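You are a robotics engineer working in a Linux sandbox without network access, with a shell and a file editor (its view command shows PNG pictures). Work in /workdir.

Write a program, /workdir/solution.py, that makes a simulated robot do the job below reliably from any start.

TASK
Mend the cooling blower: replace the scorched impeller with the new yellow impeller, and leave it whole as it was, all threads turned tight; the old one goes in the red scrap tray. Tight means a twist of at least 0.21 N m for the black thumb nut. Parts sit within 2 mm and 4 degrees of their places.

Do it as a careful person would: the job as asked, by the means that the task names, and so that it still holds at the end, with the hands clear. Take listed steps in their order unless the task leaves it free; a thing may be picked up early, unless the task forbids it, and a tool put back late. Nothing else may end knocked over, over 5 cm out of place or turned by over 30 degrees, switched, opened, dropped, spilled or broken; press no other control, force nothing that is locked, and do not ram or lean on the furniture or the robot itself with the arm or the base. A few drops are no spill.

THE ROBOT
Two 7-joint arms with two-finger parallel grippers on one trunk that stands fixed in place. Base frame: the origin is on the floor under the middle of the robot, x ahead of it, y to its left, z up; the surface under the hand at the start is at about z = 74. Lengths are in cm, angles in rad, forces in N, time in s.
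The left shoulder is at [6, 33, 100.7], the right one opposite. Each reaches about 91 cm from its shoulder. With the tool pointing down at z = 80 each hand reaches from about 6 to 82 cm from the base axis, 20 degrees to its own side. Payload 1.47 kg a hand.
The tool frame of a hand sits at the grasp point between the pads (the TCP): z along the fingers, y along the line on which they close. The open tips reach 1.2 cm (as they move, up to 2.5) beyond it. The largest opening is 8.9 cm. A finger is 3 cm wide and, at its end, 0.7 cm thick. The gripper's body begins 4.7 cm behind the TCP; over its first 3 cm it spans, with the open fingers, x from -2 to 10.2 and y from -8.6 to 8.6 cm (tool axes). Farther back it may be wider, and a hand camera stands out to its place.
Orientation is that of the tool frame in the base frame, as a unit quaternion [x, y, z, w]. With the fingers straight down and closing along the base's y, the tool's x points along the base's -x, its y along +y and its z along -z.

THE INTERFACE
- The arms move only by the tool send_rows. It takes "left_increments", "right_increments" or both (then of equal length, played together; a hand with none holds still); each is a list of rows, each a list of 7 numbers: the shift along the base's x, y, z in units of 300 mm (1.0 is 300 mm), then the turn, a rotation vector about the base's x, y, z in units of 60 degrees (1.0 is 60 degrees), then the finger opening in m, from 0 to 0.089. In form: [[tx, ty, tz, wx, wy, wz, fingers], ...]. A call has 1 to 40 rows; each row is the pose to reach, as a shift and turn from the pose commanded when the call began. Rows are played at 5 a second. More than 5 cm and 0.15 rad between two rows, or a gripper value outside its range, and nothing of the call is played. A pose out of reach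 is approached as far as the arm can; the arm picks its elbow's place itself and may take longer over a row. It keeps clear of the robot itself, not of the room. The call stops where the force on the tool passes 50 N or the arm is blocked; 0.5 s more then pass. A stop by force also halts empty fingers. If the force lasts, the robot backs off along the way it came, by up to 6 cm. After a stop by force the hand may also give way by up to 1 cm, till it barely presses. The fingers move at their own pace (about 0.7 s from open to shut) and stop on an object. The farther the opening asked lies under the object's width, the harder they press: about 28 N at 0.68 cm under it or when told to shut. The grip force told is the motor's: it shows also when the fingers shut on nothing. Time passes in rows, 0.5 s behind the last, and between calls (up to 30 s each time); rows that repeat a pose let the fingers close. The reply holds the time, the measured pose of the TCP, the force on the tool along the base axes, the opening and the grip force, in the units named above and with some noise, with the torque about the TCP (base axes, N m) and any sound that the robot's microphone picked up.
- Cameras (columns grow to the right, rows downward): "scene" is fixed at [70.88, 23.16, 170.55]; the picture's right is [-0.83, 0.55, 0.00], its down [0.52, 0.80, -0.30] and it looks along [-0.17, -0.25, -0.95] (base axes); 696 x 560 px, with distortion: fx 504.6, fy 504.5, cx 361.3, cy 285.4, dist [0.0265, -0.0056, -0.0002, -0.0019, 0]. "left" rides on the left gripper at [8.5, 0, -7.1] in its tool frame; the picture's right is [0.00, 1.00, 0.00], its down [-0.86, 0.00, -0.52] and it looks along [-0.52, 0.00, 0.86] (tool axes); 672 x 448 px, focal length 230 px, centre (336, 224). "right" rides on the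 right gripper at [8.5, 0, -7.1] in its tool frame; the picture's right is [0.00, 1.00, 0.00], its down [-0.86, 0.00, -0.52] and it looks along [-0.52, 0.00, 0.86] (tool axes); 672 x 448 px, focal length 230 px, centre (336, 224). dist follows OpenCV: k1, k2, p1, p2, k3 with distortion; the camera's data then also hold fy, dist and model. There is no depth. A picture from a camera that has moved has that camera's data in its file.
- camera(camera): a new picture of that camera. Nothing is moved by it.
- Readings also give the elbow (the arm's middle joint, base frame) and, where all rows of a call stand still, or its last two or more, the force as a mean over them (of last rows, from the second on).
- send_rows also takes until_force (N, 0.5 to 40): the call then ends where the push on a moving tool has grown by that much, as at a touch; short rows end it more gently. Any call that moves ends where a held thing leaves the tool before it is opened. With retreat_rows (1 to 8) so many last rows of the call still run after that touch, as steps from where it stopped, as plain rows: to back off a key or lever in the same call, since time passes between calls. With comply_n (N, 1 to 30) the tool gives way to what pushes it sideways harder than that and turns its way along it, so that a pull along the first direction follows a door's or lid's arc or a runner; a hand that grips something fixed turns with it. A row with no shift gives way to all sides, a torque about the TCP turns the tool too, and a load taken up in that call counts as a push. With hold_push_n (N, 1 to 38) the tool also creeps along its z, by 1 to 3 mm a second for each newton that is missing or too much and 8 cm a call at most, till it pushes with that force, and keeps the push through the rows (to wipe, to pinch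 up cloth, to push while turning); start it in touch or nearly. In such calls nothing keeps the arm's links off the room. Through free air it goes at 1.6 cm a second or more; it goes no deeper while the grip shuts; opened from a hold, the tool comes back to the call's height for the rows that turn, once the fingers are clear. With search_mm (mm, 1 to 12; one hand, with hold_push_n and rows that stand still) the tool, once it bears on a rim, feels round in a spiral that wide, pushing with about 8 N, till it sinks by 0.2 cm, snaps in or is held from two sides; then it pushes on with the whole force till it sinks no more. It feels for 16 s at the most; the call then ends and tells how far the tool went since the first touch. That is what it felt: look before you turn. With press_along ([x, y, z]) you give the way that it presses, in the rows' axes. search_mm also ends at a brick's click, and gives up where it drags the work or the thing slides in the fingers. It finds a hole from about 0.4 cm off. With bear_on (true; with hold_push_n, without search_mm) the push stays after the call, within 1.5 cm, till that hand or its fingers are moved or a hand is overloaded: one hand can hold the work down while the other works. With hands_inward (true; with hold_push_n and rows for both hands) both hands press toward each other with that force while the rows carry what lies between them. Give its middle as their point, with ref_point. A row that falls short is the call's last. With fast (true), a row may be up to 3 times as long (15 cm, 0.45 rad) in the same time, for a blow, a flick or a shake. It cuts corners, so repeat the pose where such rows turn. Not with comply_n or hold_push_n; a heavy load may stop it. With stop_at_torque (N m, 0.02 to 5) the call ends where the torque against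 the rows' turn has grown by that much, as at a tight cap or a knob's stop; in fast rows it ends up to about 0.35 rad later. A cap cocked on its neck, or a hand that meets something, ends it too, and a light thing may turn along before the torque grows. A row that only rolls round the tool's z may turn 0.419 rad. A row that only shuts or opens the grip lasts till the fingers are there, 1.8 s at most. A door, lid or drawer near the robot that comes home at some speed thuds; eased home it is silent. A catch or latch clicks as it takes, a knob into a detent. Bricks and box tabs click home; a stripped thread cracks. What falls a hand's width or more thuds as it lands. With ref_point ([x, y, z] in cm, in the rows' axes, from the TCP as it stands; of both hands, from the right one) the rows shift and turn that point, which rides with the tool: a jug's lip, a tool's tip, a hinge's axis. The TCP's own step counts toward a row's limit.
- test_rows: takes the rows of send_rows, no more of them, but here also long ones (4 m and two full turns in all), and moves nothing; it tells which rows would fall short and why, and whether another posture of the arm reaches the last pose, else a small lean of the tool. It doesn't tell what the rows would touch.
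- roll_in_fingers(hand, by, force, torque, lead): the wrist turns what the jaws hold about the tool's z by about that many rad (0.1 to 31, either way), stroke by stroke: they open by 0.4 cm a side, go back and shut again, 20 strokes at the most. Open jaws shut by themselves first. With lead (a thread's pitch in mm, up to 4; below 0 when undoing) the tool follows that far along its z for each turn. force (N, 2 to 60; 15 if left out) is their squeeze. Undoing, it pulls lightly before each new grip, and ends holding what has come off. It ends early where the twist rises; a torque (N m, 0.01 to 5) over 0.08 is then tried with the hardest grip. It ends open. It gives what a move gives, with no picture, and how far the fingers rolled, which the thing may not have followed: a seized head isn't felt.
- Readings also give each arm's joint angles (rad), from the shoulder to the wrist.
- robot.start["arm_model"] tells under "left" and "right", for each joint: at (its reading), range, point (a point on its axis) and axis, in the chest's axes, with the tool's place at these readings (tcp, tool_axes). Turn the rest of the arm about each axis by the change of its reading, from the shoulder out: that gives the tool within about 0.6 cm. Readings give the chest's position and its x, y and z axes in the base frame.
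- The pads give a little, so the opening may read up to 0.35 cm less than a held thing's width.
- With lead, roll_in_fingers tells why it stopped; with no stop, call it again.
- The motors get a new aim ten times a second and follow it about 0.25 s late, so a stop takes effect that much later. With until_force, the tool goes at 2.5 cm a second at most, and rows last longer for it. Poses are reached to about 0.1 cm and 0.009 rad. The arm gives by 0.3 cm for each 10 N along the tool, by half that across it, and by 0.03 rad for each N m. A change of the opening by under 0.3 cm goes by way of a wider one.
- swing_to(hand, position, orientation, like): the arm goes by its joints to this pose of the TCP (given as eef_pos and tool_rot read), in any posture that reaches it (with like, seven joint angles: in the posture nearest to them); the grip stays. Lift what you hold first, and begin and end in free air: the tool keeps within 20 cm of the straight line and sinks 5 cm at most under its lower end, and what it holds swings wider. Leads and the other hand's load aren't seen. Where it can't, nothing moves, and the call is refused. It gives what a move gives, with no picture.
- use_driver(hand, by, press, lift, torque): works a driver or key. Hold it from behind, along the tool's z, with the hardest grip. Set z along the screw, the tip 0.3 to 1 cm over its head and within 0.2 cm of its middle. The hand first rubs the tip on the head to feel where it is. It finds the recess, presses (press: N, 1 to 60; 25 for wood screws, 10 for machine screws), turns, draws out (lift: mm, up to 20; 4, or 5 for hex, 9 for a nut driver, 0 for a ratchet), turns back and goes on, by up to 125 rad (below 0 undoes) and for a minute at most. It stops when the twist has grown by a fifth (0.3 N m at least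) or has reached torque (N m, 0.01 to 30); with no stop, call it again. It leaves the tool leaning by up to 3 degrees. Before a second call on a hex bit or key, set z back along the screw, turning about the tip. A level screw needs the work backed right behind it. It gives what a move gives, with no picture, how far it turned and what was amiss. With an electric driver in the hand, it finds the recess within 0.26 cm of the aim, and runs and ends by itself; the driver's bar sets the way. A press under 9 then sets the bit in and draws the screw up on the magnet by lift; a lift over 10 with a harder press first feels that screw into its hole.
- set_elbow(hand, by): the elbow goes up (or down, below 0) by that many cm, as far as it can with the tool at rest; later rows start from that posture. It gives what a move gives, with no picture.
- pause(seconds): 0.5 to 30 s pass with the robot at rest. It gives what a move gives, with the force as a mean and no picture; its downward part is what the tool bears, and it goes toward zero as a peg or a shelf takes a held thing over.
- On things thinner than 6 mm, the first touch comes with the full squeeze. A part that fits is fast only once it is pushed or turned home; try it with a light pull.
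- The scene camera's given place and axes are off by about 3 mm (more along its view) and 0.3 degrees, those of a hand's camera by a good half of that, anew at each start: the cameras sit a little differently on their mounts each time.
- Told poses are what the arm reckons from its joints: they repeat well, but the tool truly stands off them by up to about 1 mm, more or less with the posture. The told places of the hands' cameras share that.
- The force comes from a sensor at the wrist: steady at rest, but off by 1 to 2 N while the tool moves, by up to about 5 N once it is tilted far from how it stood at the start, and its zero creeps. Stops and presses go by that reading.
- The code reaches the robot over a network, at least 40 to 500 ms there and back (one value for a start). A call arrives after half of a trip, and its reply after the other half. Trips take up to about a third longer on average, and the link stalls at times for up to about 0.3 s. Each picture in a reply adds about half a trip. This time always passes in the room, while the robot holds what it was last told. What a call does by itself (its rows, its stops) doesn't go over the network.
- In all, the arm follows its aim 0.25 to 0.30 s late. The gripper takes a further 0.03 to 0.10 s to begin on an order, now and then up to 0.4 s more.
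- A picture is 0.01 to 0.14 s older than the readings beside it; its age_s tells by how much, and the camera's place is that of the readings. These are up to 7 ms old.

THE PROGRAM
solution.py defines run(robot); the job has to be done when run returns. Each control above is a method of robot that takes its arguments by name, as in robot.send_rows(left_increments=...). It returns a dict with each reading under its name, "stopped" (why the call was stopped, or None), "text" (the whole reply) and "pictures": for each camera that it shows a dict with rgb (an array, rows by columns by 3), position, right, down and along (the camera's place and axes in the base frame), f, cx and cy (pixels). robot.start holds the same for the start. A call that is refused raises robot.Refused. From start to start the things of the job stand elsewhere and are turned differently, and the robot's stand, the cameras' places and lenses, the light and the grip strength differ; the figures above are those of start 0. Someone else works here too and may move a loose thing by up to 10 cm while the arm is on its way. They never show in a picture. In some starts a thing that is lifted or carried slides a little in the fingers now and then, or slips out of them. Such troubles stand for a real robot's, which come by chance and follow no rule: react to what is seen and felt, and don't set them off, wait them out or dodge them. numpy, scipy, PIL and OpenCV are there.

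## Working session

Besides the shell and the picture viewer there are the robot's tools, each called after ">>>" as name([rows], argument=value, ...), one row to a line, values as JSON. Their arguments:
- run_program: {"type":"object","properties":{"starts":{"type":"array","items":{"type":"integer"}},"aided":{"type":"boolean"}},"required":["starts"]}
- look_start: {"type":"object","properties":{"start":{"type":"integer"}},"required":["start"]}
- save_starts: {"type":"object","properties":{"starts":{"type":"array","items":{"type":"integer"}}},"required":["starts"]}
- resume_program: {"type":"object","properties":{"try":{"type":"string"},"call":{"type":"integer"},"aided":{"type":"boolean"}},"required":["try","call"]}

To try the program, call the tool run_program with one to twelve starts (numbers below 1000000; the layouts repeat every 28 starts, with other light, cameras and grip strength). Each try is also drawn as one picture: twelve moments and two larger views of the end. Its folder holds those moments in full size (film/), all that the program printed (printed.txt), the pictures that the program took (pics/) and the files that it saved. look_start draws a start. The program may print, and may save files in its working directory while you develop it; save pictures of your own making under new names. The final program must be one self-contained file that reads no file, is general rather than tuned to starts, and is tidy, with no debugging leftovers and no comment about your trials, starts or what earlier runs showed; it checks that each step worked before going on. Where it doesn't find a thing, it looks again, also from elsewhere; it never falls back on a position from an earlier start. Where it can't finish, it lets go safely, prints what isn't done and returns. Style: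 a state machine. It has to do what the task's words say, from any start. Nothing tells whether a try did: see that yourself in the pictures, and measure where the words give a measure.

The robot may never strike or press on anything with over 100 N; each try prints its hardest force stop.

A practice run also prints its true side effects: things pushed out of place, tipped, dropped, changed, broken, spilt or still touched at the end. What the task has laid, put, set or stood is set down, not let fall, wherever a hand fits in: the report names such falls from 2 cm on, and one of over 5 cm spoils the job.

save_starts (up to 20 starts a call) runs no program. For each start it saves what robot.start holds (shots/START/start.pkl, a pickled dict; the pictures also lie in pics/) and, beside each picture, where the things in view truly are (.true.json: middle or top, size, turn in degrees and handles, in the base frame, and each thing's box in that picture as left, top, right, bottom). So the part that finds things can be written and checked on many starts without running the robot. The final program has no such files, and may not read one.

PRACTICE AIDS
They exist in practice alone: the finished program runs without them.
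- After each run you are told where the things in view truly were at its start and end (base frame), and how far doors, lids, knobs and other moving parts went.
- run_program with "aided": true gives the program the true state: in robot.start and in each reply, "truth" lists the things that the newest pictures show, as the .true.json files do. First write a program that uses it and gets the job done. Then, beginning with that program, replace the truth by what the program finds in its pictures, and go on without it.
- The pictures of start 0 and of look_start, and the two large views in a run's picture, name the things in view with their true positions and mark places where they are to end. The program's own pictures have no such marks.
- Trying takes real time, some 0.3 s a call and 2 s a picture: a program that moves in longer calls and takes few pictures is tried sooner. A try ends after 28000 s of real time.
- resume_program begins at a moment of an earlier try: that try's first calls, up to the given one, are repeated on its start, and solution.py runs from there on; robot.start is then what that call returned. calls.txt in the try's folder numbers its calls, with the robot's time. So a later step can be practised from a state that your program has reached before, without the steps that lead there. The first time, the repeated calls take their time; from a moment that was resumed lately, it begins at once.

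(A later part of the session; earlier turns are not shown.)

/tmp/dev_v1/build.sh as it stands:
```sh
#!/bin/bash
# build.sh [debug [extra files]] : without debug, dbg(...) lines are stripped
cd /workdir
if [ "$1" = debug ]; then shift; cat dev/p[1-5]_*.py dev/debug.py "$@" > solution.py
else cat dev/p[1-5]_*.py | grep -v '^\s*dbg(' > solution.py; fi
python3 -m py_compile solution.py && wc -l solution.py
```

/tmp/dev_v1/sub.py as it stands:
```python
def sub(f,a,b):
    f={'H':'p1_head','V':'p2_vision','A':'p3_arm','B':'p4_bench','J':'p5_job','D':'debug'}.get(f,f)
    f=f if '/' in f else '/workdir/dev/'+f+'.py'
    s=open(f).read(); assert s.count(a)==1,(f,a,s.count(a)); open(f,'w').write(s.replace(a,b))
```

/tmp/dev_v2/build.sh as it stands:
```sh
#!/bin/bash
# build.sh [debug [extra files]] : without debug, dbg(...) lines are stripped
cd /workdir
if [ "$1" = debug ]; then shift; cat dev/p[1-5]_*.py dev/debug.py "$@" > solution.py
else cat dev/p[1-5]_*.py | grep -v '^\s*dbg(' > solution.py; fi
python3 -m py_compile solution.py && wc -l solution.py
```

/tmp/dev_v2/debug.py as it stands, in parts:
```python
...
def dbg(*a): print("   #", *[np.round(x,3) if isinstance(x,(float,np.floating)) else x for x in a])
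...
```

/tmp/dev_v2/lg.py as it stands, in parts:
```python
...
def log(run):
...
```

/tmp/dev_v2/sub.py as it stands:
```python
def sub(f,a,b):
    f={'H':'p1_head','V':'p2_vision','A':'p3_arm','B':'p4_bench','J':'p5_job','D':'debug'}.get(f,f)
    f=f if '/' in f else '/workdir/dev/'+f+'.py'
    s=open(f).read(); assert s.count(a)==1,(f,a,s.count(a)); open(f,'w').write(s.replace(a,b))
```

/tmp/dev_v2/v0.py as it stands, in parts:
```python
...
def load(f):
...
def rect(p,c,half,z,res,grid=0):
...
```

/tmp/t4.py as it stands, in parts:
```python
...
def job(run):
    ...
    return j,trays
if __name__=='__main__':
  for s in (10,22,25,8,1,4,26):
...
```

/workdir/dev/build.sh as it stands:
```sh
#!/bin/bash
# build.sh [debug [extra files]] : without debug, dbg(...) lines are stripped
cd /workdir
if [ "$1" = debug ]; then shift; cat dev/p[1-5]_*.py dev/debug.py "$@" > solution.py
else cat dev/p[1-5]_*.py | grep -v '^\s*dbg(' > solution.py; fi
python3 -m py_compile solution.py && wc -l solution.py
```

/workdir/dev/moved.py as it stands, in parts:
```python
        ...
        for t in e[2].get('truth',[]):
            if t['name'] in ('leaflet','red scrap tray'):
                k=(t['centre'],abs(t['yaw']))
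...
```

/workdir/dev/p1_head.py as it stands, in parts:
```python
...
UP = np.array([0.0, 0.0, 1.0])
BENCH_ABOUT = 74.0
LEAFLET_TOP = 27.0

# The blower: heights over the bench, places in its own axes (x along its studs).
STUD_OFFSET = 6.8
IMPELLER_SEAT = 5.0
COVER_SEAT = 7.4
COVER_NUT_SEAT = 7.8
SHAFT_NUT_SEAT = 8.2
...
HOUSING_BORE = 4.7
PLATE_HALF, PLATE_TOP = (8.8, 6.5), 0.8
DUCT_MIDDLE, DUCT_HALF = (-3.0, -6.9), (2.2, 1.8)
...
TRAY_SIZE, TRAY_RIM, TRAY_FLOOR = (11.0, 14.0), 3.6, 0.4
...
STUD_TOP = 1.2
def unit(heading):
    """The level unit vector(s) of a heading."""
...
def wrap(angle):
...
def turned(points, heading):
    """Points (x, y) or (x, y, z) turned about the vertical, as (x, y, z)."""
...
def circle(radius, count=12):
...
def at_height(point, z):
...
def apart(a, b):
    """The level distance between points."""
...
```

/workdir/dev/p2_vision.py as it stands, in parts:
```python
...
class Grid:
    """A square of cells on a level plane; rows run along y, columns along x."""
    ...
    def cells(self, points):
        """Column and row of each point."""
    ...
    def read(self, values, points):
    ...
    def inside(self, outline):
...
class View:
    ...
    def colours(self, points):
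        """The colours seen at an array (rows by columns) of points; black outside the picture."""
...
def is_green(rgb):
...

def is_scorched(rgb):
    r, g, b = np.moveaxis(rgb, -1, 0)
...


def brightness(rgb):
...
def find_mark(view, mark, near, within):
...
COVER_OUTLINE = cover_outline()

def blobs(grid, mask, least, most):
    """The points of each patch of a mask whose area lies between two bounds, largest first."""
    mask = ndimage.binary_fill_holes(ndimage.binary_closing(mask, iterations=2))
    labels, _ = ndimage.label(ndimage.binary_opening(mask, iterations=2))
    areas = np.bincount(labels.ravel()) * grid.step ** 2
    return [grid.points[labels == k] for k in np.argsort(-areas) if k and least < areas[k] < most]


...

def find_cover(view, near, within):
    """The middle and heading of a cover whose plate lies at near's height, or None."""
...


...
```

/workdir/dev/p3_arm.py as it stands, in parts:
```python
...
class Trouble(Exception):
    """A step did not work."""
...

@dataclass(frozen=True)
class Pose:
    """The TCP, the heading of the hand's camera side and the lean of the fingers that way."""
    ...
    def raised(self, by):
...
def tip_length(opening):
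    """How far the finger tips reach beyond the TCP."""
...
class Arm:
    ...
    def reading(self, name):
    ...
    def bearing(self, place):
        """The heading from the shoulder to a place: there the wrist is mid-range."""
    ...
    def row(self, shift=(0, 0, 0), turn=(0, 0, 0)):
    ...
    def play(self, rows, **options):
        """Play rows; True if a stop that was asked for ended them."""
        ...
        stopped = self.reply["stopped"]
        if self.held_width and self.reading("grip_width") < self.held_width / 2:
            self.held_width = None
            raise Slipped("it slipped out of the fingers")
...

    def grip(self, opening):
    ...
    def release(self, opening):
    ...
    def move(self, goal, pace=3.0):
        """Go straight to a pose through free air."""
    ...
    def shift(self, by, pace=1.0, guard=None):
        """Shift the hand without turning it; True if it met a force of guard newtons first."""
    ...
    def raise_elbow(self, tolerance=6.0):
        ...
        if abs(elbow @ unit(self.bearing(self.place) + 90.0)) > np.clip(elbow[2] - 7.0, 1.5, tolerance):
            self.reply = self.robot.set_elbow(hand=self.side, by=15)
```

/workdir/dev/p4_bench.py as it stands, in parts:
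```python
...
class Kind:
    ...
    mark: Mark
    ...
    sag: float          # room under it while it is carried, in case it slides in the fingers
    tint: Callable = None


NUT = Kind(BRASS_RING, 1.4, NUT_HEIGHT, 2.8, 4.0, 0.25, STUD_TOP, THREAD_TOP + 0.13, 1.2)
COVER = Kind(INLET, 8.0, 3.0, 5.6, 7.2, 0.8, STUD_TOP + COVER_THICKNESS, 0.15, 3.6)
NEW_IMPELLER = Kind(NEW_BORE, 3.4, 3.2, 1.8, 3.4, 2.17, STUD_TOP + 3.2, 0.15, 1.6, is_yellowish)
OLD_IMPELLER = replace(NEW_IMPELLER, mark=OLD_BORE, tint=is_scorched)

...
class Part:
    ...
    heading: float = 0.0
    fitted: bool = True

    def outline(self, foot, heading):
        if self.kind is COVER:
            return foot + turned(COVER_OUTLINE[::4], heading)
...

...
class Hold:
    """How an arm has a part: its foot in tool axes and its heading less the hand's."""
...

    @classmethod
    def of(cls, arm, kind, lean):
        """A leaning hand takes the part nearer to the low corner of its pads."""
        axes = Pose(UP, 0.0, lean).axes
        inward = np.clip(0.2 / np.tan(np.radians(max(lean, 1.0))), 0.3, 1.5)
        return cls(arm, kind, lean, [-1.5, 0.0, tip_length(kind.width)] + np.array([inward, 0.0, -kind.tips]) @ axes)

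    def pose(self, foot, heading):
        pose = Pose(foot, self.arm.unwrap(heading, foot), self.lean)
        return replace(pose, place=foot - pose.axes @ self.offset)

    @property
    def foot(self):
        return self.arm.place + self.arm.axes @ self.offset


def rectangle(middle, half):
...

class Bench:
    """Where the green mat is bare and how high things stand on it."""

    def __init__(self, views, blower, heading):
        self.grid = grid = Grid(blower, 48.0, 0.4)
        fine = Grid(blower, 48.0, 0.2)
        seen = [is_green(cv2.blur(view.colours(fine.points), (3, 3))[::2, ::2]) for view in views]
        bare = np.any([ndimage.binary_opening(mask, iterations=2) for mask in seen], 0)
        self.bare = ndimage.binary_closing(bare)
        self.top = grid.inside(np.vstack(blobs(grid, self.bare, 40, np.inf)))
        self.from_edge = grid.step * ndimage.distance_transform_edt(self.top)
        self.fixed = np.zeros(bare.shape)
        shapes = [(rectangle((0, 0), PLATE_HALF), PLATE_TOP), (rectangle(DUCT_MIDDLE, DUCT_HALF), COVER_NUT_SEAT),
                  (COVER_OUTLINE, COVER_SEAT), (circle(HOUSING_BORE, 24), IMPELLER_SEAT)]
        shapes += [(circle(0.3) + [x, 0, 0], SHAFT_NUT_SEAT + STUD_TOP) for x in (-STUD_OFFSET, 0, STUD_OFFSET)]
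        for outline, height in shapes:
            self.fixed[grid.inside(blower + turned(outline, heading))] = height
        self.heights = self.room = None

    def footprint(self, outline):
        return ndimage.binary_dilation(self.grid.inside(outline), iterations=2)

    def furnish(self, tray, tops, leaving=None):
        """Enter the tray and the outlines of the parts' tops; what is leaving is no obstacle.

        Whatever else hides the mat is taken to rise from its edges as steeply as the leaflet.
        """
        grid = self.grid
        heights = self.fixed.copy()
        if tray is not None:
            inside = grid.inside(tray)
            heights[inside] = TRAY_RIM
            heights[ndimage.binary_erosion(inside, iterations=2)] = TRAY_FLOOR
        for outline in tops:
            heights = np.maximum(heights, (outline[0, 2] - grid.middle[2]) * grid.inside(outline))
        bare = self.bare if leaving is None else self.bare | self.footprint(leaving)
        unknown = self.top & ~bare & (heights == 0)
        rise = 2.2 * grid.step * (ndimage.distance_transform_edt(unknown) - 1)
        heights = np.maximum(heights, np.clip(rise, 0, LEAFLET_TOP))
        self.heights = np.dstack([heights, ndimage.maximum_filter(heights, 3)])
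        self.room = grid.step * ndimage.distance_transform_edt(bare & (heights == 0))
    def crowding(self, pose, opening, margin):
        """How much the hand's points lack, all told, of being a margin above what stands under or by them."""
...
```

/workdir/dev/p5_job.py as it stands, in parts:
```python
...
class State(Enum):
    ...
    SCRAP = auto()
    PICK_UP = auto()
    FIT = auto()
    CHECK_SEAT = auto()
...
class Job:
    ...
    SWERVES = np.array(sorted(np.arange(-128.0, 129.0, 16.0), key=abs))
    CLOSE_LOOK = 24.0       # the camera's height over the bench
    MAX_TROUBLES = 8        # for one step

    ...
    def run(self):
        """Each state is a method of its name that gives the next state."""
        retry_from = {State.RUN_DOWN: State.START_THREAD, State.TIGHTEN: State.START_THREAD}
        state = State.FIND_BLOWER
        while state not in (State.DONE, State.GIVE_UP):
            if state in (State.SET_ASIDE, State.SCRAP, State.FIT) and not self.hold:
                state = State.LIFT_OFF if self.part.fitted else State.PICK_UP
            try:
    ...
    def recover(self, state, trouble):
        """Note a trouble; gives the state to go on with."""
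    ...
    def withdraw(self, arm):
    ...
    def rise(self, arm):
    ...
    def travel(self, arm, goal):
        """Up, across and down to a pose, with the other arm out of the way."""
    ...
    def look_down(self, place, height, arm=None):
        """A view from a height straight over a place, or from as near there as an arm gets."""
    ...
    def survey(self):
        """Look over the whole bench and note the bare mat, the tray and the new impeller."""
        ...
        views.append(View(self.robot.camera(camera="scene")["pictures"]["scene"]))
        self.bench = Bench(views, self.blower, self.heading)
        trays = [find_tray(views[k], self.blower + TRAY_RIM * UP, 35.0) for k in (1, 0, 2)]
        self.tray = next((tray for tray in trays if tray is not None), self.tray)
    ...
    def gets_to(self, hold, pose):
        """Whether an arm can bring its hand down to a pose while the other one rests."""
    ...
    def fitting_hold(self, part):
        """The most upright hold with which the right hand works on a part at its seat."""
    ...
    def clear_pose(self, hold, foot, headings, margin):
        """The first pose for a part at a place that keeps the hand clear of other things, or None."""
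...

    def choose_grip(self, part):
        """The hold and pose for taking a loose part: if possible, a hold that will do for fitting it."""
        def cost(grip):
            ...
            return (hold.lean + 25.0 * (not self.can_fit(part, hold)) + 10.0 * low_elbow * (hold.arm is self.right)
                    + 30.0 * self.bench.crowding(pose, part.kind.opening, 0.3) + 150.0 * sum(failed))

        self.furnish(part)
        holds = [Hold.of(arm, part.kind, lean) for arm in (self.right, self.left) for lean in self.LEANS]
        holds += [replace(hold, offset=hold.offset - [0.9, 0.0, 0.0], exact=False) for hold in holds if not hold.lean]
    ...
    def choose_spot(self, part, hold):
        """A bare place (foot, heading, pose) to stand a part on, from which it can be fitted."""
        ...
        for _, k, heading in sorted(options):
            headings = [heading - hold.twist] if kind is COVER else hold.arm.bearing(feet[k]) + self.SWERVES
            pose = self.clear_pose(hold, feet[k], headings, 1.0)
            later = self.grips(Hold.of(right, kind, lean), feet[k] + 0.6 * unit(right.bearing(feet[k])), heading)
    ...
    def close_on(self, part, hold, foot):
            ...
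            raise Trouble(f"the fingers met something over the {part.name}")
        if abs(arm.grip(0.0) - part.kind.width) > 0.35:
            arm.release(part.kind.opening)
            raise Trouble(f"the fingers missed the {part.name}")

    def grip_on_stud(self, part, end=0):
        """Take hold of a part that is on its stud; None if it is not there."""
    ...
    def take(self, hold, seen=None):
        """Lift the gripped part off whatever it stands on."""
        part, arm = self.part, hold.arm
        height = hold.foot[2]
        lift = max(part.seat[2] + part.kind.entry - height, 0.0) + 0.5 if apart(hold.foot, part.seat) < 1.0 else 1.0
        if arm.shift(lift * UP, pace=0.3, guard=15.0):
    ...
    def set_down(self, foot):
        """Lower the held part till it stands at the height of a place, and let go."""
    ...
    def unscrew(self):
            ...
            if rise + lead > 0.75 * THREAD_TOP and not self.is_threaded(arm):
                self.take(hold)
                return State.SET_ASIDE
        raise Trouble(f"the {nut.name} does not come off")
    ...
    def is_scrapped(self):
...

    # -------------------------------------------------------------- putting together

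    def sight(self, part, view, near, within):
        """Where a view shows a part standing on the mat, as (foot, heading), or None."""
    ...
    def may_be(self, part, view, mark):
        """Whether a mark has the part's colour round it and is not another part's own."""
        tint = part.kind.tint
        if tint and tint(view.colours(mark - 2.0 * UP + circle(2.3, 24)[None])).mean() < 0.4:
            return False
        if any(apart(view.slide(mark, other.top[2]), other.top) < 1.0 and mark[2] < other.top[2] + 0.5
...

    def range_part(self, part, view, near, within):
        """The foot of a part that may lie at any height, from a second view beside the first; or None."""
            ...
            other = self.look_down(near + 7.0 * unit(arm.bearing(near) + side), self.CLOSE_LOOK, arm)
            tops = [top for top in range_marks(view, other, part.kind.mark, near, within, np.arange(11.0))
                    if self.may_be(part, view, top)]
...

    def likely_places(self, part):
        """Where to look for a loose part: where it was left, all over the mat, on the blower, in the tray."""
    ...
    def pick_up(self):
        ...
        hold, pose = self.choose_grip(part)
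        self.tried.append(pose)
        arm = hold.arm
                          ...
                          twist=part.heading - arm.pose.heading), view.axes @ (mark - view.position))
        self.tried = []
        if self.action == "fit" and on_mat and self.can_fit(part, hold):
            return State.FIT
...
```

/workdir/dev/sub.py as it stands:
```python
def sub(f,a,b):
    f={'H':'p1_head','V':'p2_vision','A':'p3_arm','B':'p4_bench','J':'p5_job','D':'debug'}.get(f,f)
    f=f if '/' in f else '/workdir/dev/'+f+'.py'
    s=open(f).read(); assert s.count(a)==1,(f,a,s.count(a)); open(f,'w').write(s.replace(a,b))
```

View /tmp/a.png

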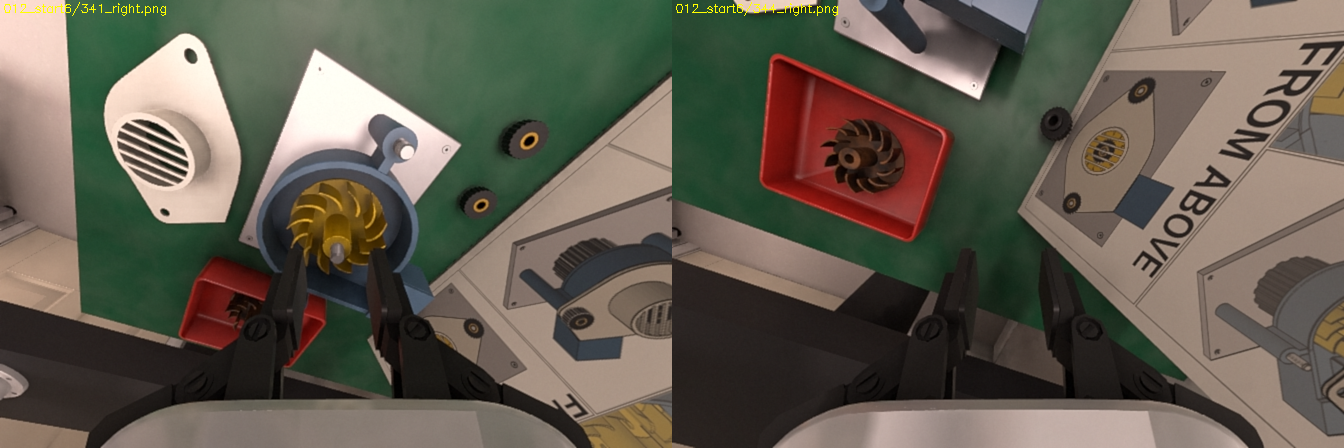

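```bash
cd /workdir; python3 - <<'E'
import sys; sys.path.insert(0,'dev')
from sub import sub
sub('/workdir/dev/moved.py',"if t['name'] in ('leaflet','red scrap tray'):","if t['name'] in ('leaflet','red scrap tray') and t['centre'][0]<95 and e[0]!='camera':")
E
python3 dev/moved.py 012; sed -n 338,345p runs/012_start6/printed.txt | cut -c1-130; cat > /tmp/t6.py <<'E'
import sys; sys.path.insert(0,'/workdir/dev'); sys.path.insert(0,'/workdir')
from v0 import *
import glob
F=sorted(glob.glob('runs/012_start6/pics/3[4-9]?_right.png'))[1:7]
ims=[rect(load(f),(53.7,-17.1),3,75.5,0.025) for f in F]
ims=[(255*(i/255.)**0.6).astype(np.uint8) for i in ims]
print([(f[-13:],load(f)['position'].round(1).tolist()) for f in F])
cv2.imwrite('/tmp/a.png',np.hstack(ims))
E
python3 /tmp/t6.py
```

```text
012_start6 306 send_rows leaflet ([65.3, -28.7, 87.3], 179.0) tcp [46.57, -21.63, 90.4] z [ 0.2   0.05 -0.98] h 16 elb [5.3, -33.69, 130.39] [-0.3, 0.6, -0.3]
012_start6 337 send_rows leaflet ([65.3, -28.9, 87.3], 179.0) tcp [46.62, -21.65, 89.44] z [ 0.2   0.06 -0.98] h 16 elb [5.79, -33.41, 130.5] [-0.6, 1.9, 0.2]
012_start6 399 send_rows leaflet ([65.3, -29.0, 87.3], 179.0) tcp [46.61, -21.64, 89.38] z [ 0.2   0.07 -0.98] h 16 elb [5.91, -33.6, 130.51] [0.1, 2.0, 0.0]
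012_start6 426 send_rows leaflet ([65.3, -29.0, 87.3], 180.0) tcp [63.45, -4.02, 107.31] z [ 0.19  0.09 -0.98] h 26 elb [21.29, -25.41, 125.11] [0.0, 0.7, -0.2]
   301 r 1 t=518 p=[61.57, -3.0, 87.65] h=28.4 F=[-0.2, 0.3, -0.2] T=[-0.05, -0.05, -0.01] w=3.41 g=0.0 j3=-0.0   
   302 r 8 t=520 p=[43.96, -16.17, 89.12] h=24.0 F=[-0.5, 0.7, -0.7] T=[-0.11, -0.1, -0.02] w=3.41 g=0.0 j3=-0.0   
   303 camera right
   304 r 2 t=522 p=[41.79, -10.58, 89.37] h=32.0 F=[-0.5, 0.5, -0.6] T=[-0.07, -0.09, -0.03] w=8.83 g=0.2 j3=0.0   
   305 camera right
   306 r 5 t=524 p=[46.57, -21.63, 90.4] h=16.0 F=[-0.3, 0.6, -0.3] T=[-0.09, -0.08, -0.02] w=8.83 g=0.0 j3=-0.1   
   307 camera right
      truth black thumb nut (53.7, -17.1, 74.7) 141.0 180
[('344_right.png', [50.2, -13.4, 97.9]), ('346_right.png', [47.7, -7.0, 98.1]), ('348_right.png', [53.2, -19.8, 99.1]), ('351_right.png', [69.6, -0.9, 116.0]), ('353_right.png', [47.6, 4.9, 116.0]), ('356_right.png', [52.0, -3.4, 98.1])]
```

View /tmp/a.png

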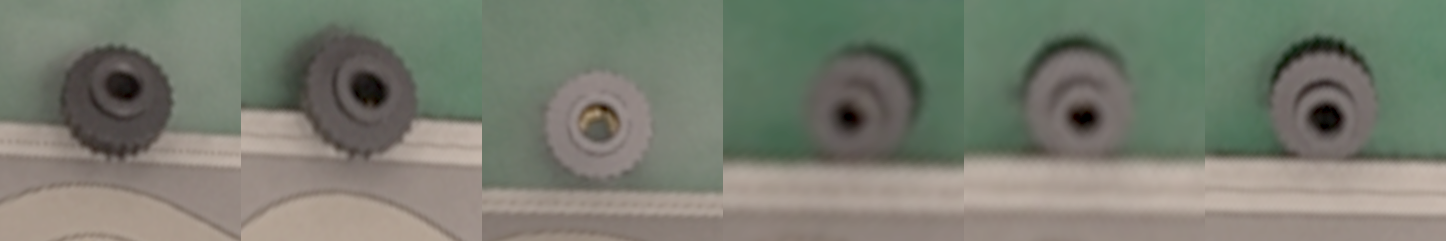

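```bash
cd /workdir
python3 - <<'E'
import sys; sys.path.insert(0,'dev')
from sub import sub
a=open('dev/p4_bench.py').read()
i=a.index('class Bench:'); k=a.index('    def footprint(')
a=a[:i]+'''class Bench:
    """Where the green mat is bare and how high things stand on it."""

    def __init__(self, views, blower, heading):
        self.grid = grid = Grid(blower, 48.0, 0.4)
        self.bare = self.bare_mat(views)
        self.top = grid.inside(np.vstack(blobs(grid, self.bare, 40, np.inf)))
        self.from_edge = grid.step * ndimage.distance_transform_edt(self.top)
        self.fixed = self.leaflet()
        shapes = [(rectangle((0, 0), PLATE_HALF), PLATE_TOP), (rectangle(DUCT_MIDDLE, DUCT_HALF), COVER_NUT_SEAT),
                  (COVER_OUTLINE, COVER_SEAT), (circle(HOUSING_BORE, 24), IMPELLER_SEAT)]
        shapes += [(circle(0.3) + [x, 0, 0], SHAFT_NUT_SEAT + STUD_TOP) for x in (-STUD_OFFSET, 0, STUD_OFFSET)]
        for outline, height in shapes:
            self.fixed[grid.inside(blower + turned(outline, heading))] = height
        self.known = self.heights = self.room = None

    def bare_mat(self, views):
        fine = Grid(self.grid.middle, 48.0, self.grid.step / 2)
        seen = [is_green(cv2.blur(view.colours(fine.points), (3, 3))[::2, ::2]) for view in views]
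        return ndimage.binary_closing(np.any([ndimage.binary_opening(mask, iterations=2) for mask in seen], 0))

    def leaflet(self):
        """The heights of a ramp behind the longest straight edge that faces the blower."""
        grid, offsets = self.grid, self.grid.points - self.grid.middle
        core = grid.step * ndimage.distance_transform_edt(~self.bare) > 4.5
        bulky = ~self.bare & (grid.step * ndimage.distance_transform_edt(~core) < 6.5)
        away = np.linalg.norm(offsets, axis=-1) + 1e-9
        facing = grid.read(self.bare, grid.points - 0.6 * offsets / away[..., None])
        foot = offsets[bulky & facing & (away < 33.0) & (self.from_edge > 2.0)]
        normals = circle(1.0, 360)
        votes = np.array([np.histogram(foot @ normal, 80, (0.0, 32.0))[0] for normal in normals])
        way, distance = np.unravel_index(ndimage.uniform_filter1d(votes * 1.0, 2).argmax(), votes.shape)
        behind = offsets @ normals[way] - 0.4 * distance + 0.2
        standing = grid.read(bulky, grid.points - (behind[..., None] - 1.2) * normals[way])
        return np.clip(LEAFLET_SLOPE * behind, 0.0, LEAFLET_TOP) * ndimage.binary_dilation(standing, iterations=2)

'''+a[k:]
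open('dev/p4_bench.py','w').write(a)
sub('H','LEAFLET_TOP = 27.0\n','LEAFLET_TOP, LEAFLET_SLOPE = 27.0, 2.1\n')
sub('B','''        rise = 2.2 * grid.step * (ndimage.distance_transform_edt(unknown) - 1)
        heights = np.maximum(heights, np.clip(rise, 0, LEAFLET_TOP))
''','''        rise = LEAFLET_SLOPE * grid.step * (ndimage.distance_transform_edt(unknown) - 1)
        self.known, heights = heights, np.maximum(heights, np.clip(rise, 0, LEAFLET_TOP))
''')
sub('J','''        self.bench = Bench(views, self.blower, self.heading)
''','''        self.bench = self.bench or Bench(views, self.blower, self.heading)
        self.bench.bare = self.bench.bare_mat(views)
''')
E
dev/build.sh debug; cat > /tmp/t7.py <<'E'
exec(open('/tmp/t4.py').read().split("if __name__")[0])
import glob
runs={}
for d in sorted(glob.glob('runs/009_*')+glob.glob('runs/010_*')+glob.glob('runs/012_*')): runs[int(d.split('start')[1])]=d.split('/')[1]
ims=[]
for s,run in sorted(runs.items()):
    try: j,_=job(run)
    except Exception as e: print(s,e); continue
    j.furnish(); b=j.bench
    lf=next(t for n,a,r in log(run)[1:] for t in r.get('truth',[]) if t['name']=='leaflet' and t['centre'][0]<90)
    h=cv2.applyColorMap((b.heights[...,0]*9).astype(np.uint8),cv2.COLORMAP_JET); h[~b.top&(b.heights[...,0]==0)]=60
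    box=np.array(lf['centre'])+turned(rectangle((0,0),np.array(lf['size'][:2])/2),lf['yaw'])
    cv2.polylines(h,[b.grid.cells(box)],True,(255,255,255),1)
    h=h[190:10:-1,25:225].copy(); cv2.putText(h,str(s),(2,14),0,.5,(255,255,255)); ims.append(h)
while len(ims)%7: ims.append(ims[0]*0)
cv2.imwrite('/tmp/a.png',np.vstack([np.hstack(ims[i:i+7]) for i in range(0,len(ims),7)]))
E
python3 /tmp/t7.py
```

```text
1459 solution.py
```

View /tmp/a.png

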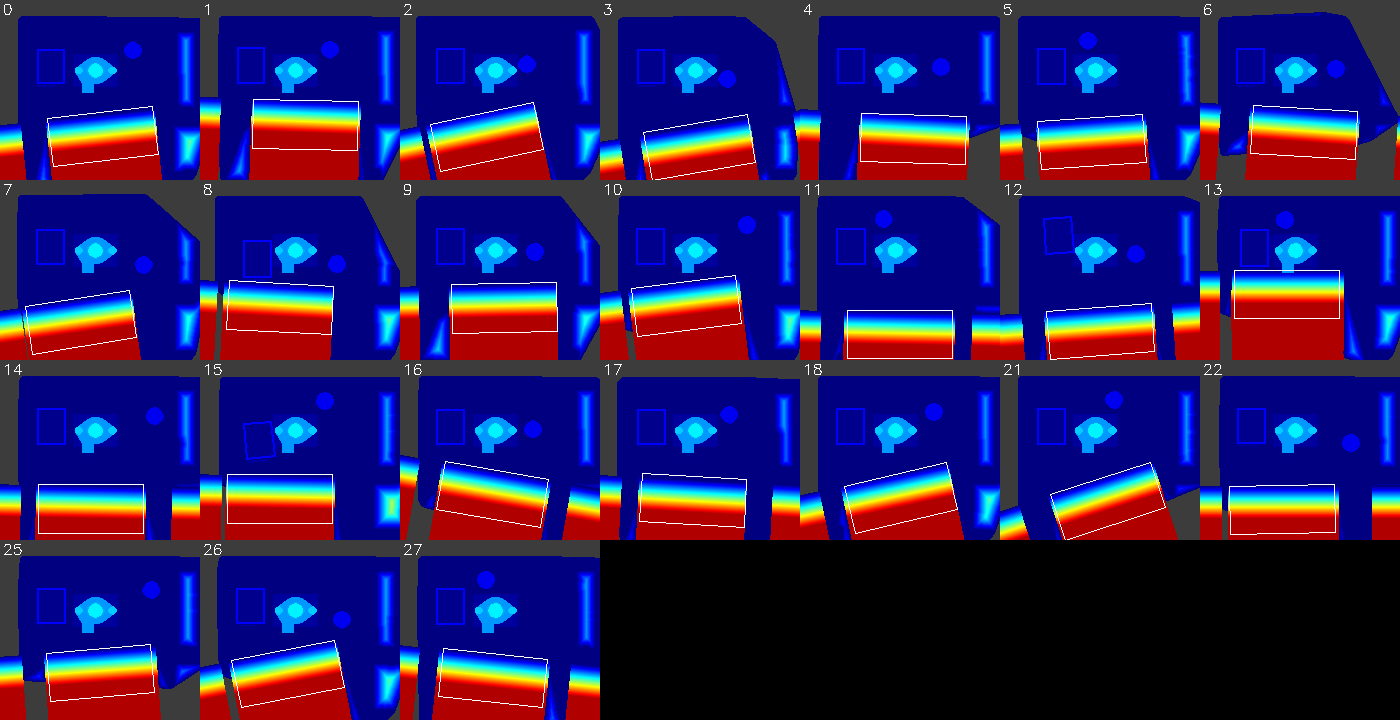

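```bash
cd /workdir; python3 - <<'E'
import sys; sys.path.insert(0,'dev')
from sub import sub
# ---- arm
sub('A','''        if self.held_width and self.reading("grip_width") < self.held_width / 2:
''','''        if self.held_width and ("left the tool" in (stopped or "") or self.reading("grip_width") < self.held_width / 3):
''')
sub('A','''            self.reply = self.robot.set_elbow(hand=self.side, by=15)
''','''            self.robot.set_elbow(hand=self.side, by=15)
            self.play([self.row()] * 2)
''')
# ---- vision
sub('V','''def is_scorched(rgb):''','''def is_black(rgb):
    return (brightness(rgb) < 70) & (np.ptp(rgb, axis=-1) < 8 + 0.25 * brightness(rgb)) & ~is_green(rgb)


def is_scorched(rgb):''')
sub('V','''def find_cover(view, near, within):''','''def find_discs(view, radius, tint, near, within):
    """Discs that may lie any way up, as (middle, heading of the axis if on edge, else None)."""
    grid = Grid(near, within + radius, 0.1)
    rgb = cv2.blur(view.colours(grid.points), (3, 3))
    for mask in (tint(rgb), ~is_green(rgb)):
        for points in blobs(grid, mask, radius ** 2, 4.8 * radius ** 2, fill=False):
            middle, sides, angle = cv2.minAreaRect(points[:, :2].astype(np.float32))
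            if 1.7 < max(sides) / radius < 2.5:
                axis = angle + 90.0 * (sides[0] > sides[1])
                yield at_height(middle, near[2]), axis if min(sides) < 0.78 * max(sides) else None


def find_cover(view, near, within):''')
sub('V','''def blobs(grid, mask, least, most):''','''def blobs(grid, mask, least, most, fill=True):''')
sub('V','''    mask = ndimage.binary_fill_holes(ndimage.binary_closing(mask, iterations=2))
    labels, _ = ndimage.label(ndimage.binary_opening(mask, iterations=2))
''','''    mask = ndimage.binary_closing(mask, iterations=2)
    labels, _ = ndimage.label(ndimage.binary_opening(ndimage.binary_fill_holes(mask) if fill else mask, iterations=2))
''')
# ---- parts
sub('B','''    tint: Callable = None
''','''    tint: Callable = None

    @property
    def upset(self):
        """The same part when it has fallen over, to be taken by its rim."""
        return replace(self, width=2 * self.radius, opening=2 * self.radius + 1.6, tips=0.15, sag=self.radius + 1.0)
''')
sub('B','''THREAD_TOP + 0.13, 1.2)''','''THREAD_TOP + 0.13, 1.2, is_black)''')
sub('B','''@dataclass
class Part:''','''class Lie(Enum):
    ON_MAT = auto()         # upright
    ASTRAY = auto()         # about upright, on something else
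    UPSIDE_DOWN = auto()
    ON_EDGE = auto()


@dataclass(eq=False)
class Part:''')
sub('B','''    fitted: bool = True

''','''    fitted: bool = True
    lie: Lie = Lie.ON_MAT

''')
# ---- job
sub('J','''    PICK_UP = auto()
''','''    LOCATE = auto()
    RETRIEVE = auto()
    TURN_OVER = auto()
    PICK_UP = auto()
''')
a=open('dev/p5_job.py').read()
a=a.replace('State.PICK_UP','State.LOCATE')
i=a.index('    def likely_places(self'); k=a.index('        self.tried.append(pose)')
a=a[:i]+'''    def sight_upset(self, part, view, near, within):
        """Where a view shows a nut or an impeller lying any way up, as (foot, axis if on edge), or None."""
        kind, grid, found = part.kind, self.bench.grid, []
        self.furnish(part)
        floors = {0.0, TRAY_FLOOR, PLATE_TOP, IMPELLER_SEAT, COVER_NUT_SEAT, COVER_SEAT + COVER.height}
        for floor in floors if kind.tint else ():
            level = at_height(near, self.blower[2] + floor + 0.7 * kind.height)
            for middle, axis in find_discs(view, kind.radius, kind.tint, level, within):
                if abs(grid.read(self.bench.known, middle) - floor) < 0.45 and self.may_be(part, view, middle):
                    found.append((at_height(middle, self.blower[2] + grid.read(self.bench.known, middle)), axis))
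        return min(found, key=lambda disc: apart(disc[0], near), default=None)

    def likely_places(self, part):
        """Where to look for a loose part: where it was left, all over the mat, on the blower, in the tray."""
        left_at = self.blower if part.foot is None else part.foot
        yield left_at
        views = self.survey()
        for sight in (self.sight, self.sight_upset):
            for found in filter(None, (sight(part, view, left_at, 30.0) for view in views)):
                yield found[0]
        yield self.blower
        if self.tray is not None:
            yield self.tray.mean(0)

    def centre_on(self, sight, part, view, place):
        """Sight a part, once more from over it if it lies well aside; gives the view and what was found."""
        found = sight(part, view, place, 14.0)
        if found and apart(found[0], place) > 2.5:
            view = self.look_down(found[0], self.CLOSE_LOOK)
            found = sight(part, view, found[0], 6.0)
        return view, found

    def examine(self, part, place):
        """Look for a part round a place; gives its foot, its heading and how it lies, or None."""
        view, found = self.centre_on(self.sight, part, self.look_down(place, self.CLOSE_LOOK), place)
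        if found and not self.troubles:
            return (*found, Lie.ON_MAT)
        foot = self.range_part(part, view, found[0] if found else place)
        dbg("ranged", part.name, found, foot)
        if foot is not None:
            on_mat = found and apart(foot, found[0]) < 0.6 and foot[2] < self.blower[2] + 0.3
            return (*found, Lie.ON_MAT) if on_mat else (foot, part.heading, Lie.ASTRAY)
        view, found = self.centre_on(self.sight_upset, part, view, place)
        dbg("upset", found)
        if not found:
            return None
        foot, axis = found
        if axis is not None:
            return foot, axis, Lie.ON_EDGE
        upright = find_mark(view, part.kind.mark, foot + part.kind.height * UP, 1.0) is not None
        return foot, 0.0, Lie.ASTRAY if upright else Lie.UPSIDE_DOWN

    def locate(self):
        part = self.part
        if self.tried:
            self.survey()
        for found in filter(None, (self.examine(part, place) for place in self.likely_places(part))):
            part.foot, part.heading, part.lie = found
            return State.PICK_UP if part.lie in (Lie.ON_MAT, Lie.ASTRAY) else State.TURN_OVER
        if part is self.old and self.is_scrapped():
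            return State.NEXT_PART
        raise Trouble(f"the {part.name} is not to be seen")

    def rolling_poses(self, kind, foot, lie):
        """The left hand's poses for rolling an upset part by nearly a quarter turn, or None without room."""
        ahead, height = (-0.7, 0.82 * kind.radius) if lie is Lie.ON_EDGE else (0.4, 0.37 * kind.height)
        pivot = np.array([ahead, 0.0, tip_length(kind.width)])
        holds = [Hold(self.left, kind, lean, pivot) for lean in self.ROLLING_LEANS]
        poses = [hold.pose(foot + height * UP, self.left.bearing(foot)) for hold in holds]
        free = all(self.gets_to(hold, pose) and not self.bench.crowding(pose, kind.opening, 0.3)
                   for hold, pose in zip(holds, poses))
        return poses if free else None

    def turn_over(self):
        """Roll an upset part from its back onto its edge, or from its edge onto a face."""
        part, arm, kind = self.part, self.left, self.part.kind.upset
        self.furnish(part)
        poses = self.rolling_poses(kind, part.foot, part.lie)
        askew = part.lie is Lie.ON_EDGE and abs(wrap(2 * (part.heading - arm.bearing(part.foot)))) > 30.0
        if not poses or askew:
            return State.RETRIEVE
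        arm.opening = kind.opening
        self.travel(arm, poses[0].raised(1.0))
        arm.shift(poses[0].place - arm.place, pace=0.15, guard=4.0)
        if abs(arm.grip(0.0) - kind.width) < 0.35:
            for pose in poses:
                arm.move(pose.raised(kind.radius + 1.0))
            arm.shift(-(2 * kind.radius + 1.0) * UP, pace=0.15, guard=3.0)
        arm.release(kind.opening)
        self.withdraw(arm)
        return self.recover(State.LOCATE, Trouble(f"the {part.name} had to be turned over"))

    def retrieve(self):
        """Bring an upset part to where there is room to turn it over."""
        part, kind, bench = self.part, self.part.kind.upset, self.bench
        hold, pose = self.choose_grip(part, kind)
        self.tried.append(pose)
        arm = hold.arm
        arm.opening = kind.opening
        self.travel(arm, pose.raised(kind.width + 1.0))
        arm.shift(pose.place - arm.place, pace=0.25, guard=4.0)
        width = arm.grip(0.0)
        if not 0.5 * kind.height < width < 1.2 * kind.width:
            arm.release(kind.opening)
            return self.recover(State.LOCATE, Trouble(f"the fingers missed the {part.name}"))
        self.take(hold)
        self.furnish(part)
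        turns = np.array([0.0, 180.0]) + 90.0 * (width < 0.8 * kind.width)
        feet = bench.grid.points[::3, ::3][bench.room[::3, ::3] > kind.radius + 2.0]
        for foot in sorted(feet, key=lambda foot: apart(foot, self.blower)):
            headings = self.left.bearing(foot) + (turns if part.lie is Lie.ON_EDGE else self.SWERVES)
            pose = self.clear_pose(hold, foot, headings, 1.0)
            if pose and all(self.rolling_poses(kind, place, part.lie) for place in foot + circle(1.0, 4)):
                self.travel(arm, pose.raised(5.0))
                self.set_down(foot)
                return self.recover(State.LOCATE, Trouble(f"the {part.name} had fallen over"))
        return self.recover(State.SET_ASIDE, Trouble(f"there is no room to turn the {part.name} over"))

    # -------------------------------------------------------------- putting together

    def pick_up(self):
        part, kind, on_mat = self.part, self.part.kind, self.part.lie is Lie.ON_MAT
        hold, pose = self.choose_grip(part, kind)
'''+a[k:]
a=a.replace('''    # -------------------------------------------------------------- putting together

    def sight(''','''    # -------------------------------------------------------------- loose parts

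    def sight(''')
open('dev/p5_job.py','w').write(a)
sub('J','def range_part(self, part, view, near, within):','def range_part(self, part, view, near):')
sub('J','part.kind.mark, near, within, np.arange(11.0))','part.kind.mark, near, 12.0, np.arange(11.0))')
sub('J','''        tint = part.kind.tint
        if tint and tint(view.colours(mark - 2.0 * UP + circle(2.3, 24)[None])).mean() < 0.4:
''','''        if part in (self.old, self.new) and part.kind.tint(view.colours(mark + circle(1.8, 24)[None])).mean() < 0.3:
''')
sub('J','''        retry_from = {State.RUN_DOWN: State.START_THREAD, State.TIGHTEN: State.START_THREAD}
''','''        retry_from = {State.RUN_DOWN: State.START_THREAD, State.TIGHTEN: State.START_THREAD,
                      State.RETRIEVE: State.LOCATE, State.TURN_OVER: State.LOCATE, State.PICK_UP: State.LOCATE}
''')
sub('J','''                state = State.LIFT_OFF if self.part.fitted else State.LOCATE
''','''                state = State.LIFT_OFF if self.part.fitted else State.LOCATE
            elif state is State.LOCATE and self.hold:
                state = State.SET_ASIDE
''')
sub('J','''    CLOSE_LOOK =''','''    ROLLING_LEANS = (-22.0, 18.0, 58.0)
    CLOSE_LOOK =''')
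sub('J','MAX_TROUBLES = 8        #','MAX_TROUBLES = 14       #')
sub('J','''    def choose_grip(self, part):''','''    def choose_grip(self, part, kind):''')
sub('J','''self.bench.crowding(pose, part.kind.opening, 0.3) + 150.0 * sum(failed))''','''self.bench.crowding(pose, kind.opening, 0.3) + 150.0 * sum(failed)
                    + abs(wrap(4 * hold.twist)) * (part.lie is Lie.ON_EDGE) / 2)''')
sub('J','holds = [Hold.of(arm, part.kind, lean) for arm in','holds = [Hold.of(arm, kind, lean) for arm in')
sub('J','''        part, arm = self.part, hold.arm
        height = hold.foot[2]
''','''        part, arm = self.part, hold.arm
        width, height = arm.grip(0.0), hold.foot[2]
''')
sub('J','''            arm.release(part.kind.opening)
            raise Trouble(f"the {part.name} sticks")
        self.hold, arm.held_width = replace(hold, seen=seen), part.kind.width
''','''            arm.release(hold.kind.opening)
            raise Trouble(f"the {part.name} sticks")
        self.hold, arm.held_width, self.tried = replace(hold, seen=seen), max(width, 1.0), []
''')
sub('J','''        self.tried = []
        if self.action == "fit" and on_mat''','''        if self.action == "fit" and on_mat''')
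sub('J','''        arm.grip(0.0)
        self.take(hold)
        return self.recover(State.SET_ASIDE, Trouble(f"the thread''','''        self.take(hold)
        return self.recover(State.SET_ASIDE, Trouble(f"the thread''')
sub('J','''        arm.release(part.kind.opening)
        self.rise(arm)
''','''        arm.release(hold.kind.opening)
        self.rise(arm)
''')
sub('J','''            headings = [heading - hold.twist] if kind is COVER else hold.arm.bearing(feet[k]) + self.SWERVES
''','''            headings = [heading - hold.twist] if kind is COVER else sorted(
                hold.arm.bearing(feet[k]) + self.SWERVES, key=lambda way: abs(way - hold.arm.pose.heading))
''')
E
dev/build.sh debug; cat > /tmp/t8.py <<'E'
exec(open('/tmp/t4.py').read().split("if __name__")[0])
import glob
runs={}
for d in sorted(glob.glob('runs/009_*')+glob.glob('runs/010_*')+glob.glob('runs/012_*')): runs[int(d.split('start')[1])]=d.split('/')[1]
for s,run in sorted(runs.items()):
    j,_=job(run); j.action='remove'
    for p in (j.near_nut,j.far_nut,j.cover):
        p.foot,p.heading,_=j.choose_spot(p,j.fitting_hold(p)); p.fitted=False
    out=[]
    for kind in (NUT.upset,NEW_IMPELLER.upset):
        j.furnish(j.shaft_nut); b=j.bench; t=time.time()
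        feet=b.grid.points[::3,::3][b.room[::3,::3]>kind.radius+2.0]
        ok=[f for f in sorted(feet,key=lambda f:apart(f,j.blower)) if all(j.rolling_poses(kind,q,Lie.UPSIDE_DOWN) for q in f+circle(1.,4))]
        out+= [len(ok),ok[0][:2] if ok else None]
    print(s,j.blower[:2],'cover',j.cover.foot[:2],*out,round(time.time()-t,1))
E
python3 /tmp/t8.py
```

```text
1581 solution.py
0 [61.5 -3.1] cover [59.1 10.5] 1 [49.5 14.9] 0 None 0.0
1 [61.5 -3.1] cover [59.1 10.5] 0 None 0 None 0.0
2 [ 66.5 -13.1] cover [65.7  1.3] 8 [54.5  3.7] 0 None 0.0
3 [61.5 -3. ] cover [ 70.3 -16.6] 33 [56.7 11.4] 5 [55.5 12.6] 0.1
4 [56.5 -3.1] cover [56.5 10.5] 0 None 0 None 0.0
5 [ 61.5 -13.1] cover [ 49.5 -25.9] 8 [53.1  4.9] 0 None 0.0
6 [61.5 -3. ] cover [59.1 10.6] 1 [49.5 15. ] 0 None 0.0
7 [56.5 -8.1] cover [56.5  5.5] 1 [46.9  9.9] 0 None 0.0
8 [61.5 -8. ] cover [61.5  5.6] 16 [49.5  7.6] 2 [47.1  7.6] 0.1
9 [61.5 -3.1] cover [59.1 10.5] 1 [49.5 14.9] 0 None 0.0
10 [61.5 -3.1] cover [59.1 10.5] 0 None 0 None 0.0
11 [ 56.5 -13. ] cover [ 59.7 -29. ] 2 [43.3  3.8] 0 None 0.1
12 [61.5 -3. ] cover [ 70.3 -16.6] 0 None 0 None 0.0
13 [66.5 -8.1] cover [49.7  7.1] 0 None 0 None 0.0
14 [56.5 -8.1] cover [ 65.3 -21.7] 38 [56.5  6.3] 8 [52.9  6.3] 0.1
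15 [61.5 -8.1] cover [59.9  5.5] 15 [48.3  6.3] 2 [45.9  7.5] 0.1
16 [61.5 -8.1] cover [61.5  5.5] 18 [49.5  6.3] 2 [47.1  7.5] 0.0
17 [56.5 -3.1] cover [ 68.5 -15.9] 40 [56.5 11.3] 7 [54.1 12.5] 0.1
18 [61.5 -8.1] cover [61.5  5.5] 18 [49.5  6.3] 0 None 0.0
21 [ 66.5 -13.1] cover [ 55.3 -26.7] 11 [56.9  3.7] 0 None 0.0
22 [61.5 -3.1] cover [ 70.3 -16.7] 33 [56.7 11.3] 5 [55.5 12.5] 0.1
25 [61.5 -8.1] cover [61.5  5.5] 18 [49.5  6.3] 0 None 0.0
26 [ 61.5 -13.1] cover [61.5  0.5] 8 [51.9  4.9] 0 None 0.0
27 [66.5 -3.1] cover [50.5 12.1] 0 None 0 None 0.0
```

```bash
cd /workdir; python3 - <<'E'
import sys; sys.path.insert(0,'dev')
from sub import sub
sub('J','(-22.0, 18.0, 58.0)','(-19.0, 20.0, 59.0)')
sub('J','kind.radius + 2.0]','kind.radius + 1.2]')
sub('J','foot + circle(1.0, 4)','foot + circle(0.7, 4)')
E
sed -i 's/kind.radius+2.0/kind.radius+1.2/; s/circle(1.,4)/circle(.7,4)/; s/print(s,j.blower.*/print(s,*out,end=" | ")/' /tmp/t8.py; dev/build.sh debug; python3 /tmp/t8.py
```

```text
1581 solution.py
0 4 [48.3 11.3] 0 None | 1 0 None 0 None | 2 29 [55.7  3.7] 6 [53.3  3.7] | 3 42 [57.9 10.2] 18 [56.7 12.6] | 4 0 None 0 None | 5 23 [53.1  3.7] 5 [51.9  3.7] | 6 4 [48.3 11.4] 0 None | 7 5 [44.5  6.3] 0 None | 8 26 [50.7  7.6] 11 [48.3  7.6] | 9 6 [48.3 11.3] 0 None | 10 2 [50.7 16.1] 0 None | 11 11 [45.7  3.8] 2 [44.5  3.8] | 12 15 [62.7 15. ] 0 None | 13 0 None 0 None | 14 60 [56.5  6.3] 25 [52.9  6.3] | 15 24 [47.1  5.1] 9 [47.1  6.3] | 16 26 [49.5  6.3] 7 [48.3  7.5] | 17 50 [52.9 10.1] 28 [51.7 11.3] | 18 26 [49.5  6.3] 4 [49.5  8.7] | 21 28 [56.9  2.5] 9 [56.9  3.7] | 22 42 [57.9 10.1] 14 [56.7 12.5] | 25 26 [49.5  6.3] 4 [49.5  8.7] | 26 14 [53.1  4.9] 4 [45.9  3.7] | 27 0 None 0 None | 
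```

```bash
cd /workdir; python3 - <<'E'
import sys; sys.path.insert(0,'dev')
from sub import sub
a=open('dev/p5_job.py').read()
i=a.index('    def rolling_poses('); k=a.index('    # -------------------------------------------------------------- putting together')
a=a[:i]+'''    def rolling_grip(self, kind, foot, axis):
        """The (hold, pose) from which the left hand can roll an upset part on, or None; axis is None off its edge."""
        if axis is None:
            headings, holds = self.left.bearing(foot) + self.SWERVES, [Hold.rolling(self.left, kind, -19.0, False)]
        else:
            headings, holds = (axis, axis + 180.0), [Hold.rolling(self.left, kind, lean, True) for lean in (-19, -8, 0, 12)]
        for hold in holds:
            pose = self.clear_pose(hold, foot, headings, 0.3)
            if pose:
                return hold, pose
        return None

    def turn_over(self):
        """Roll an upset part from its back onto its edge or on onto a face; failing room, move it to where there is."""
        part, kind, on_edge = self.part, self.part.kind.upset, self.part.lie is Lie.ON_EDGE
        self.furnish(part)
        rolling = self.rolling_grip(kind, part.foot, part.heading if on_edge else None)
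        hold, pose = rolling or self.choose_grip(part, kind)
        self.tried.append(pose)
        arm = hold.arm
        arm.opening = kind.opening
        self.travel(arm, pose.raised(kind.width + 1.0))
        arm.shift(pose.place - arm.place, pace=0.25, guard=4.0)
        width = arm.grip(0.0)
        dbg("turn over", part.lie, bool(rolling), arm.side, hold.lean, pose.heading, width)
        if not 0.5 * kind.height < width < 1.2 * kind.width:
            arm.release(kind.opening)
            raise Trouble(f"the fingers missed the {part.name}")
        self.take(hold)
        self.rise(arm)
        if rolling:
            self.hold = hold = hold.rolled(on_edge)
        feet = self.bench.grid.points[::3, ::3][self.bench.room[::3, ::3] > kind.radius + 1.5]
        for foot in sorted(feet, key=lambda foot: apart(foot, arm.place)):
            bearing = self.left.bearing(foot)
            pose = self.clear_pose(hold, foot, [bearing] if rolling else arm.bearing(foot) + self.SWERVES, 1.0)
            if pose and self.rolling_grip(kind, foot + unit(bearing), bearing if rolling else None):
                self.travel(arm, replace(pose, lean=0.0, place=arm.place))
                self.travel(arm, pose.raised(5.0))
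                self.set_down(foot)
                self.withdraw(arm)
                return self.recover(State.LOCATE, Trouble(f"the {part.name} had fallen over"))
        raise Trouble(f"there is no room to turn the {part.name} over")

'''+a[k:]
open('dev/p5_job.py','w').write(a)
sub('J','''                self.travel(arm, replace(pose, lean=0.0, place=arm.place))
''','''                if rolling:
                    arm.move(Pose(arm.place, arm.bearing(arm.place), max(arm.pose.lean, 0.0)))
''')
sub('J','    RETRIEVE = auto()\n','')
sub('J','State.RETRIEVE: State.LOCATE, ','')
sub('J','    ROLLING_LEANS = (-19.0, 20.0, 59.0)\n','')
sub('B','''    def pose(self, foot, heading):
''','''    @classmethod
    def rolling(cls, arm, kind, lean, on_edge):
        """An upset part is taken by its middle with the very tips, so that they stay off the mat as it rolls."""
        ahead, height = (-0.7, 0.82 * kind.radius) if on_edge else (0.4, 0.35 * kind.height)
        return cls(arm, kind, lean, [ahead, 0.0, tip_length(kind.width)] - height * UP @ Pose(UP, 0.0, lean).axes)

    def rolled(self, from_edge):
        """The same hold once the hand has leant over as far as it can."""
        lean, middles = 59.0, (0.5 * self.kind.height, self.kind.radius)
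        before, after = middles[::-1] if from_edge else middles
        middle = self.offset + before * UP @ Pose(UP, 0.0, self.lean).axes
        return replace(self, lean=lean, offset=middle - after * UP @ Pose(UP, 0.0, lean).axes)

    def pose(self, foot, heading):
''')
E
cat > /tmp/t8.py <<'E'
exec(open('/tmp/t4.py').read().split("if __name__")[0])
import glob
runs={}
for d in sorted(glob.glob('runs/009_*')+glob.glob('runs/010_*')+glob.glob('runs/012_*')): runs[int(d.split('start')[1])]=d.split('/')[1]
for s,run in sorted(runs.items()):
    j,_=job(run); j.action='remove'
    for p in (j.near_nut,j.far_nut,j.cover):
        p.foot,p.heading,_=j.choose_spot(p,j.fitting_hold(p)); p.fitted=False
    out=[]
    for kind in (NUT.upset,NEW_IMPELLER.upset):
        j.furnish(j.shaft_nut); b=j.bench; t=time.time()
        feet=b.grid.points[::3,::3][b.room[::3,::3]>kind.radius+1.5]
        B=j.left.bearing; R=Hold.of(j.right,kind,0.); L=Hold.rolling(j.left,kind,-19,False).rolled(False)
        out+=[sum(1 for f in feet if j.clear_pose(R,f,j.right.bearing(f)+j.SWERVES,1.) and j.rolling_grip(kind,f+unit(B(f)),None)),
              sum(1 for f in feet if j.clear_pose(L,f,[B(f)],1.) and j.rolling_grip(kind,f+unit(B(f)),B(f)))]
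    print(s,out,round(time.time()-t,1),end=' | ')
E
dev/build.sh debug; python3 /tmp/t8.py
```

```text
1582 solution.py
0 [60, 12, 21, 1] 0.3 | Traceback (most recent call last):
  File "/tmp/t8.py", line 6, in <module>
    j,_=job(run); j.action='remove'
        ~~~^^^^^
  File "<string>", line 8, in job
TypeError: 'Hold' object is not callable
```

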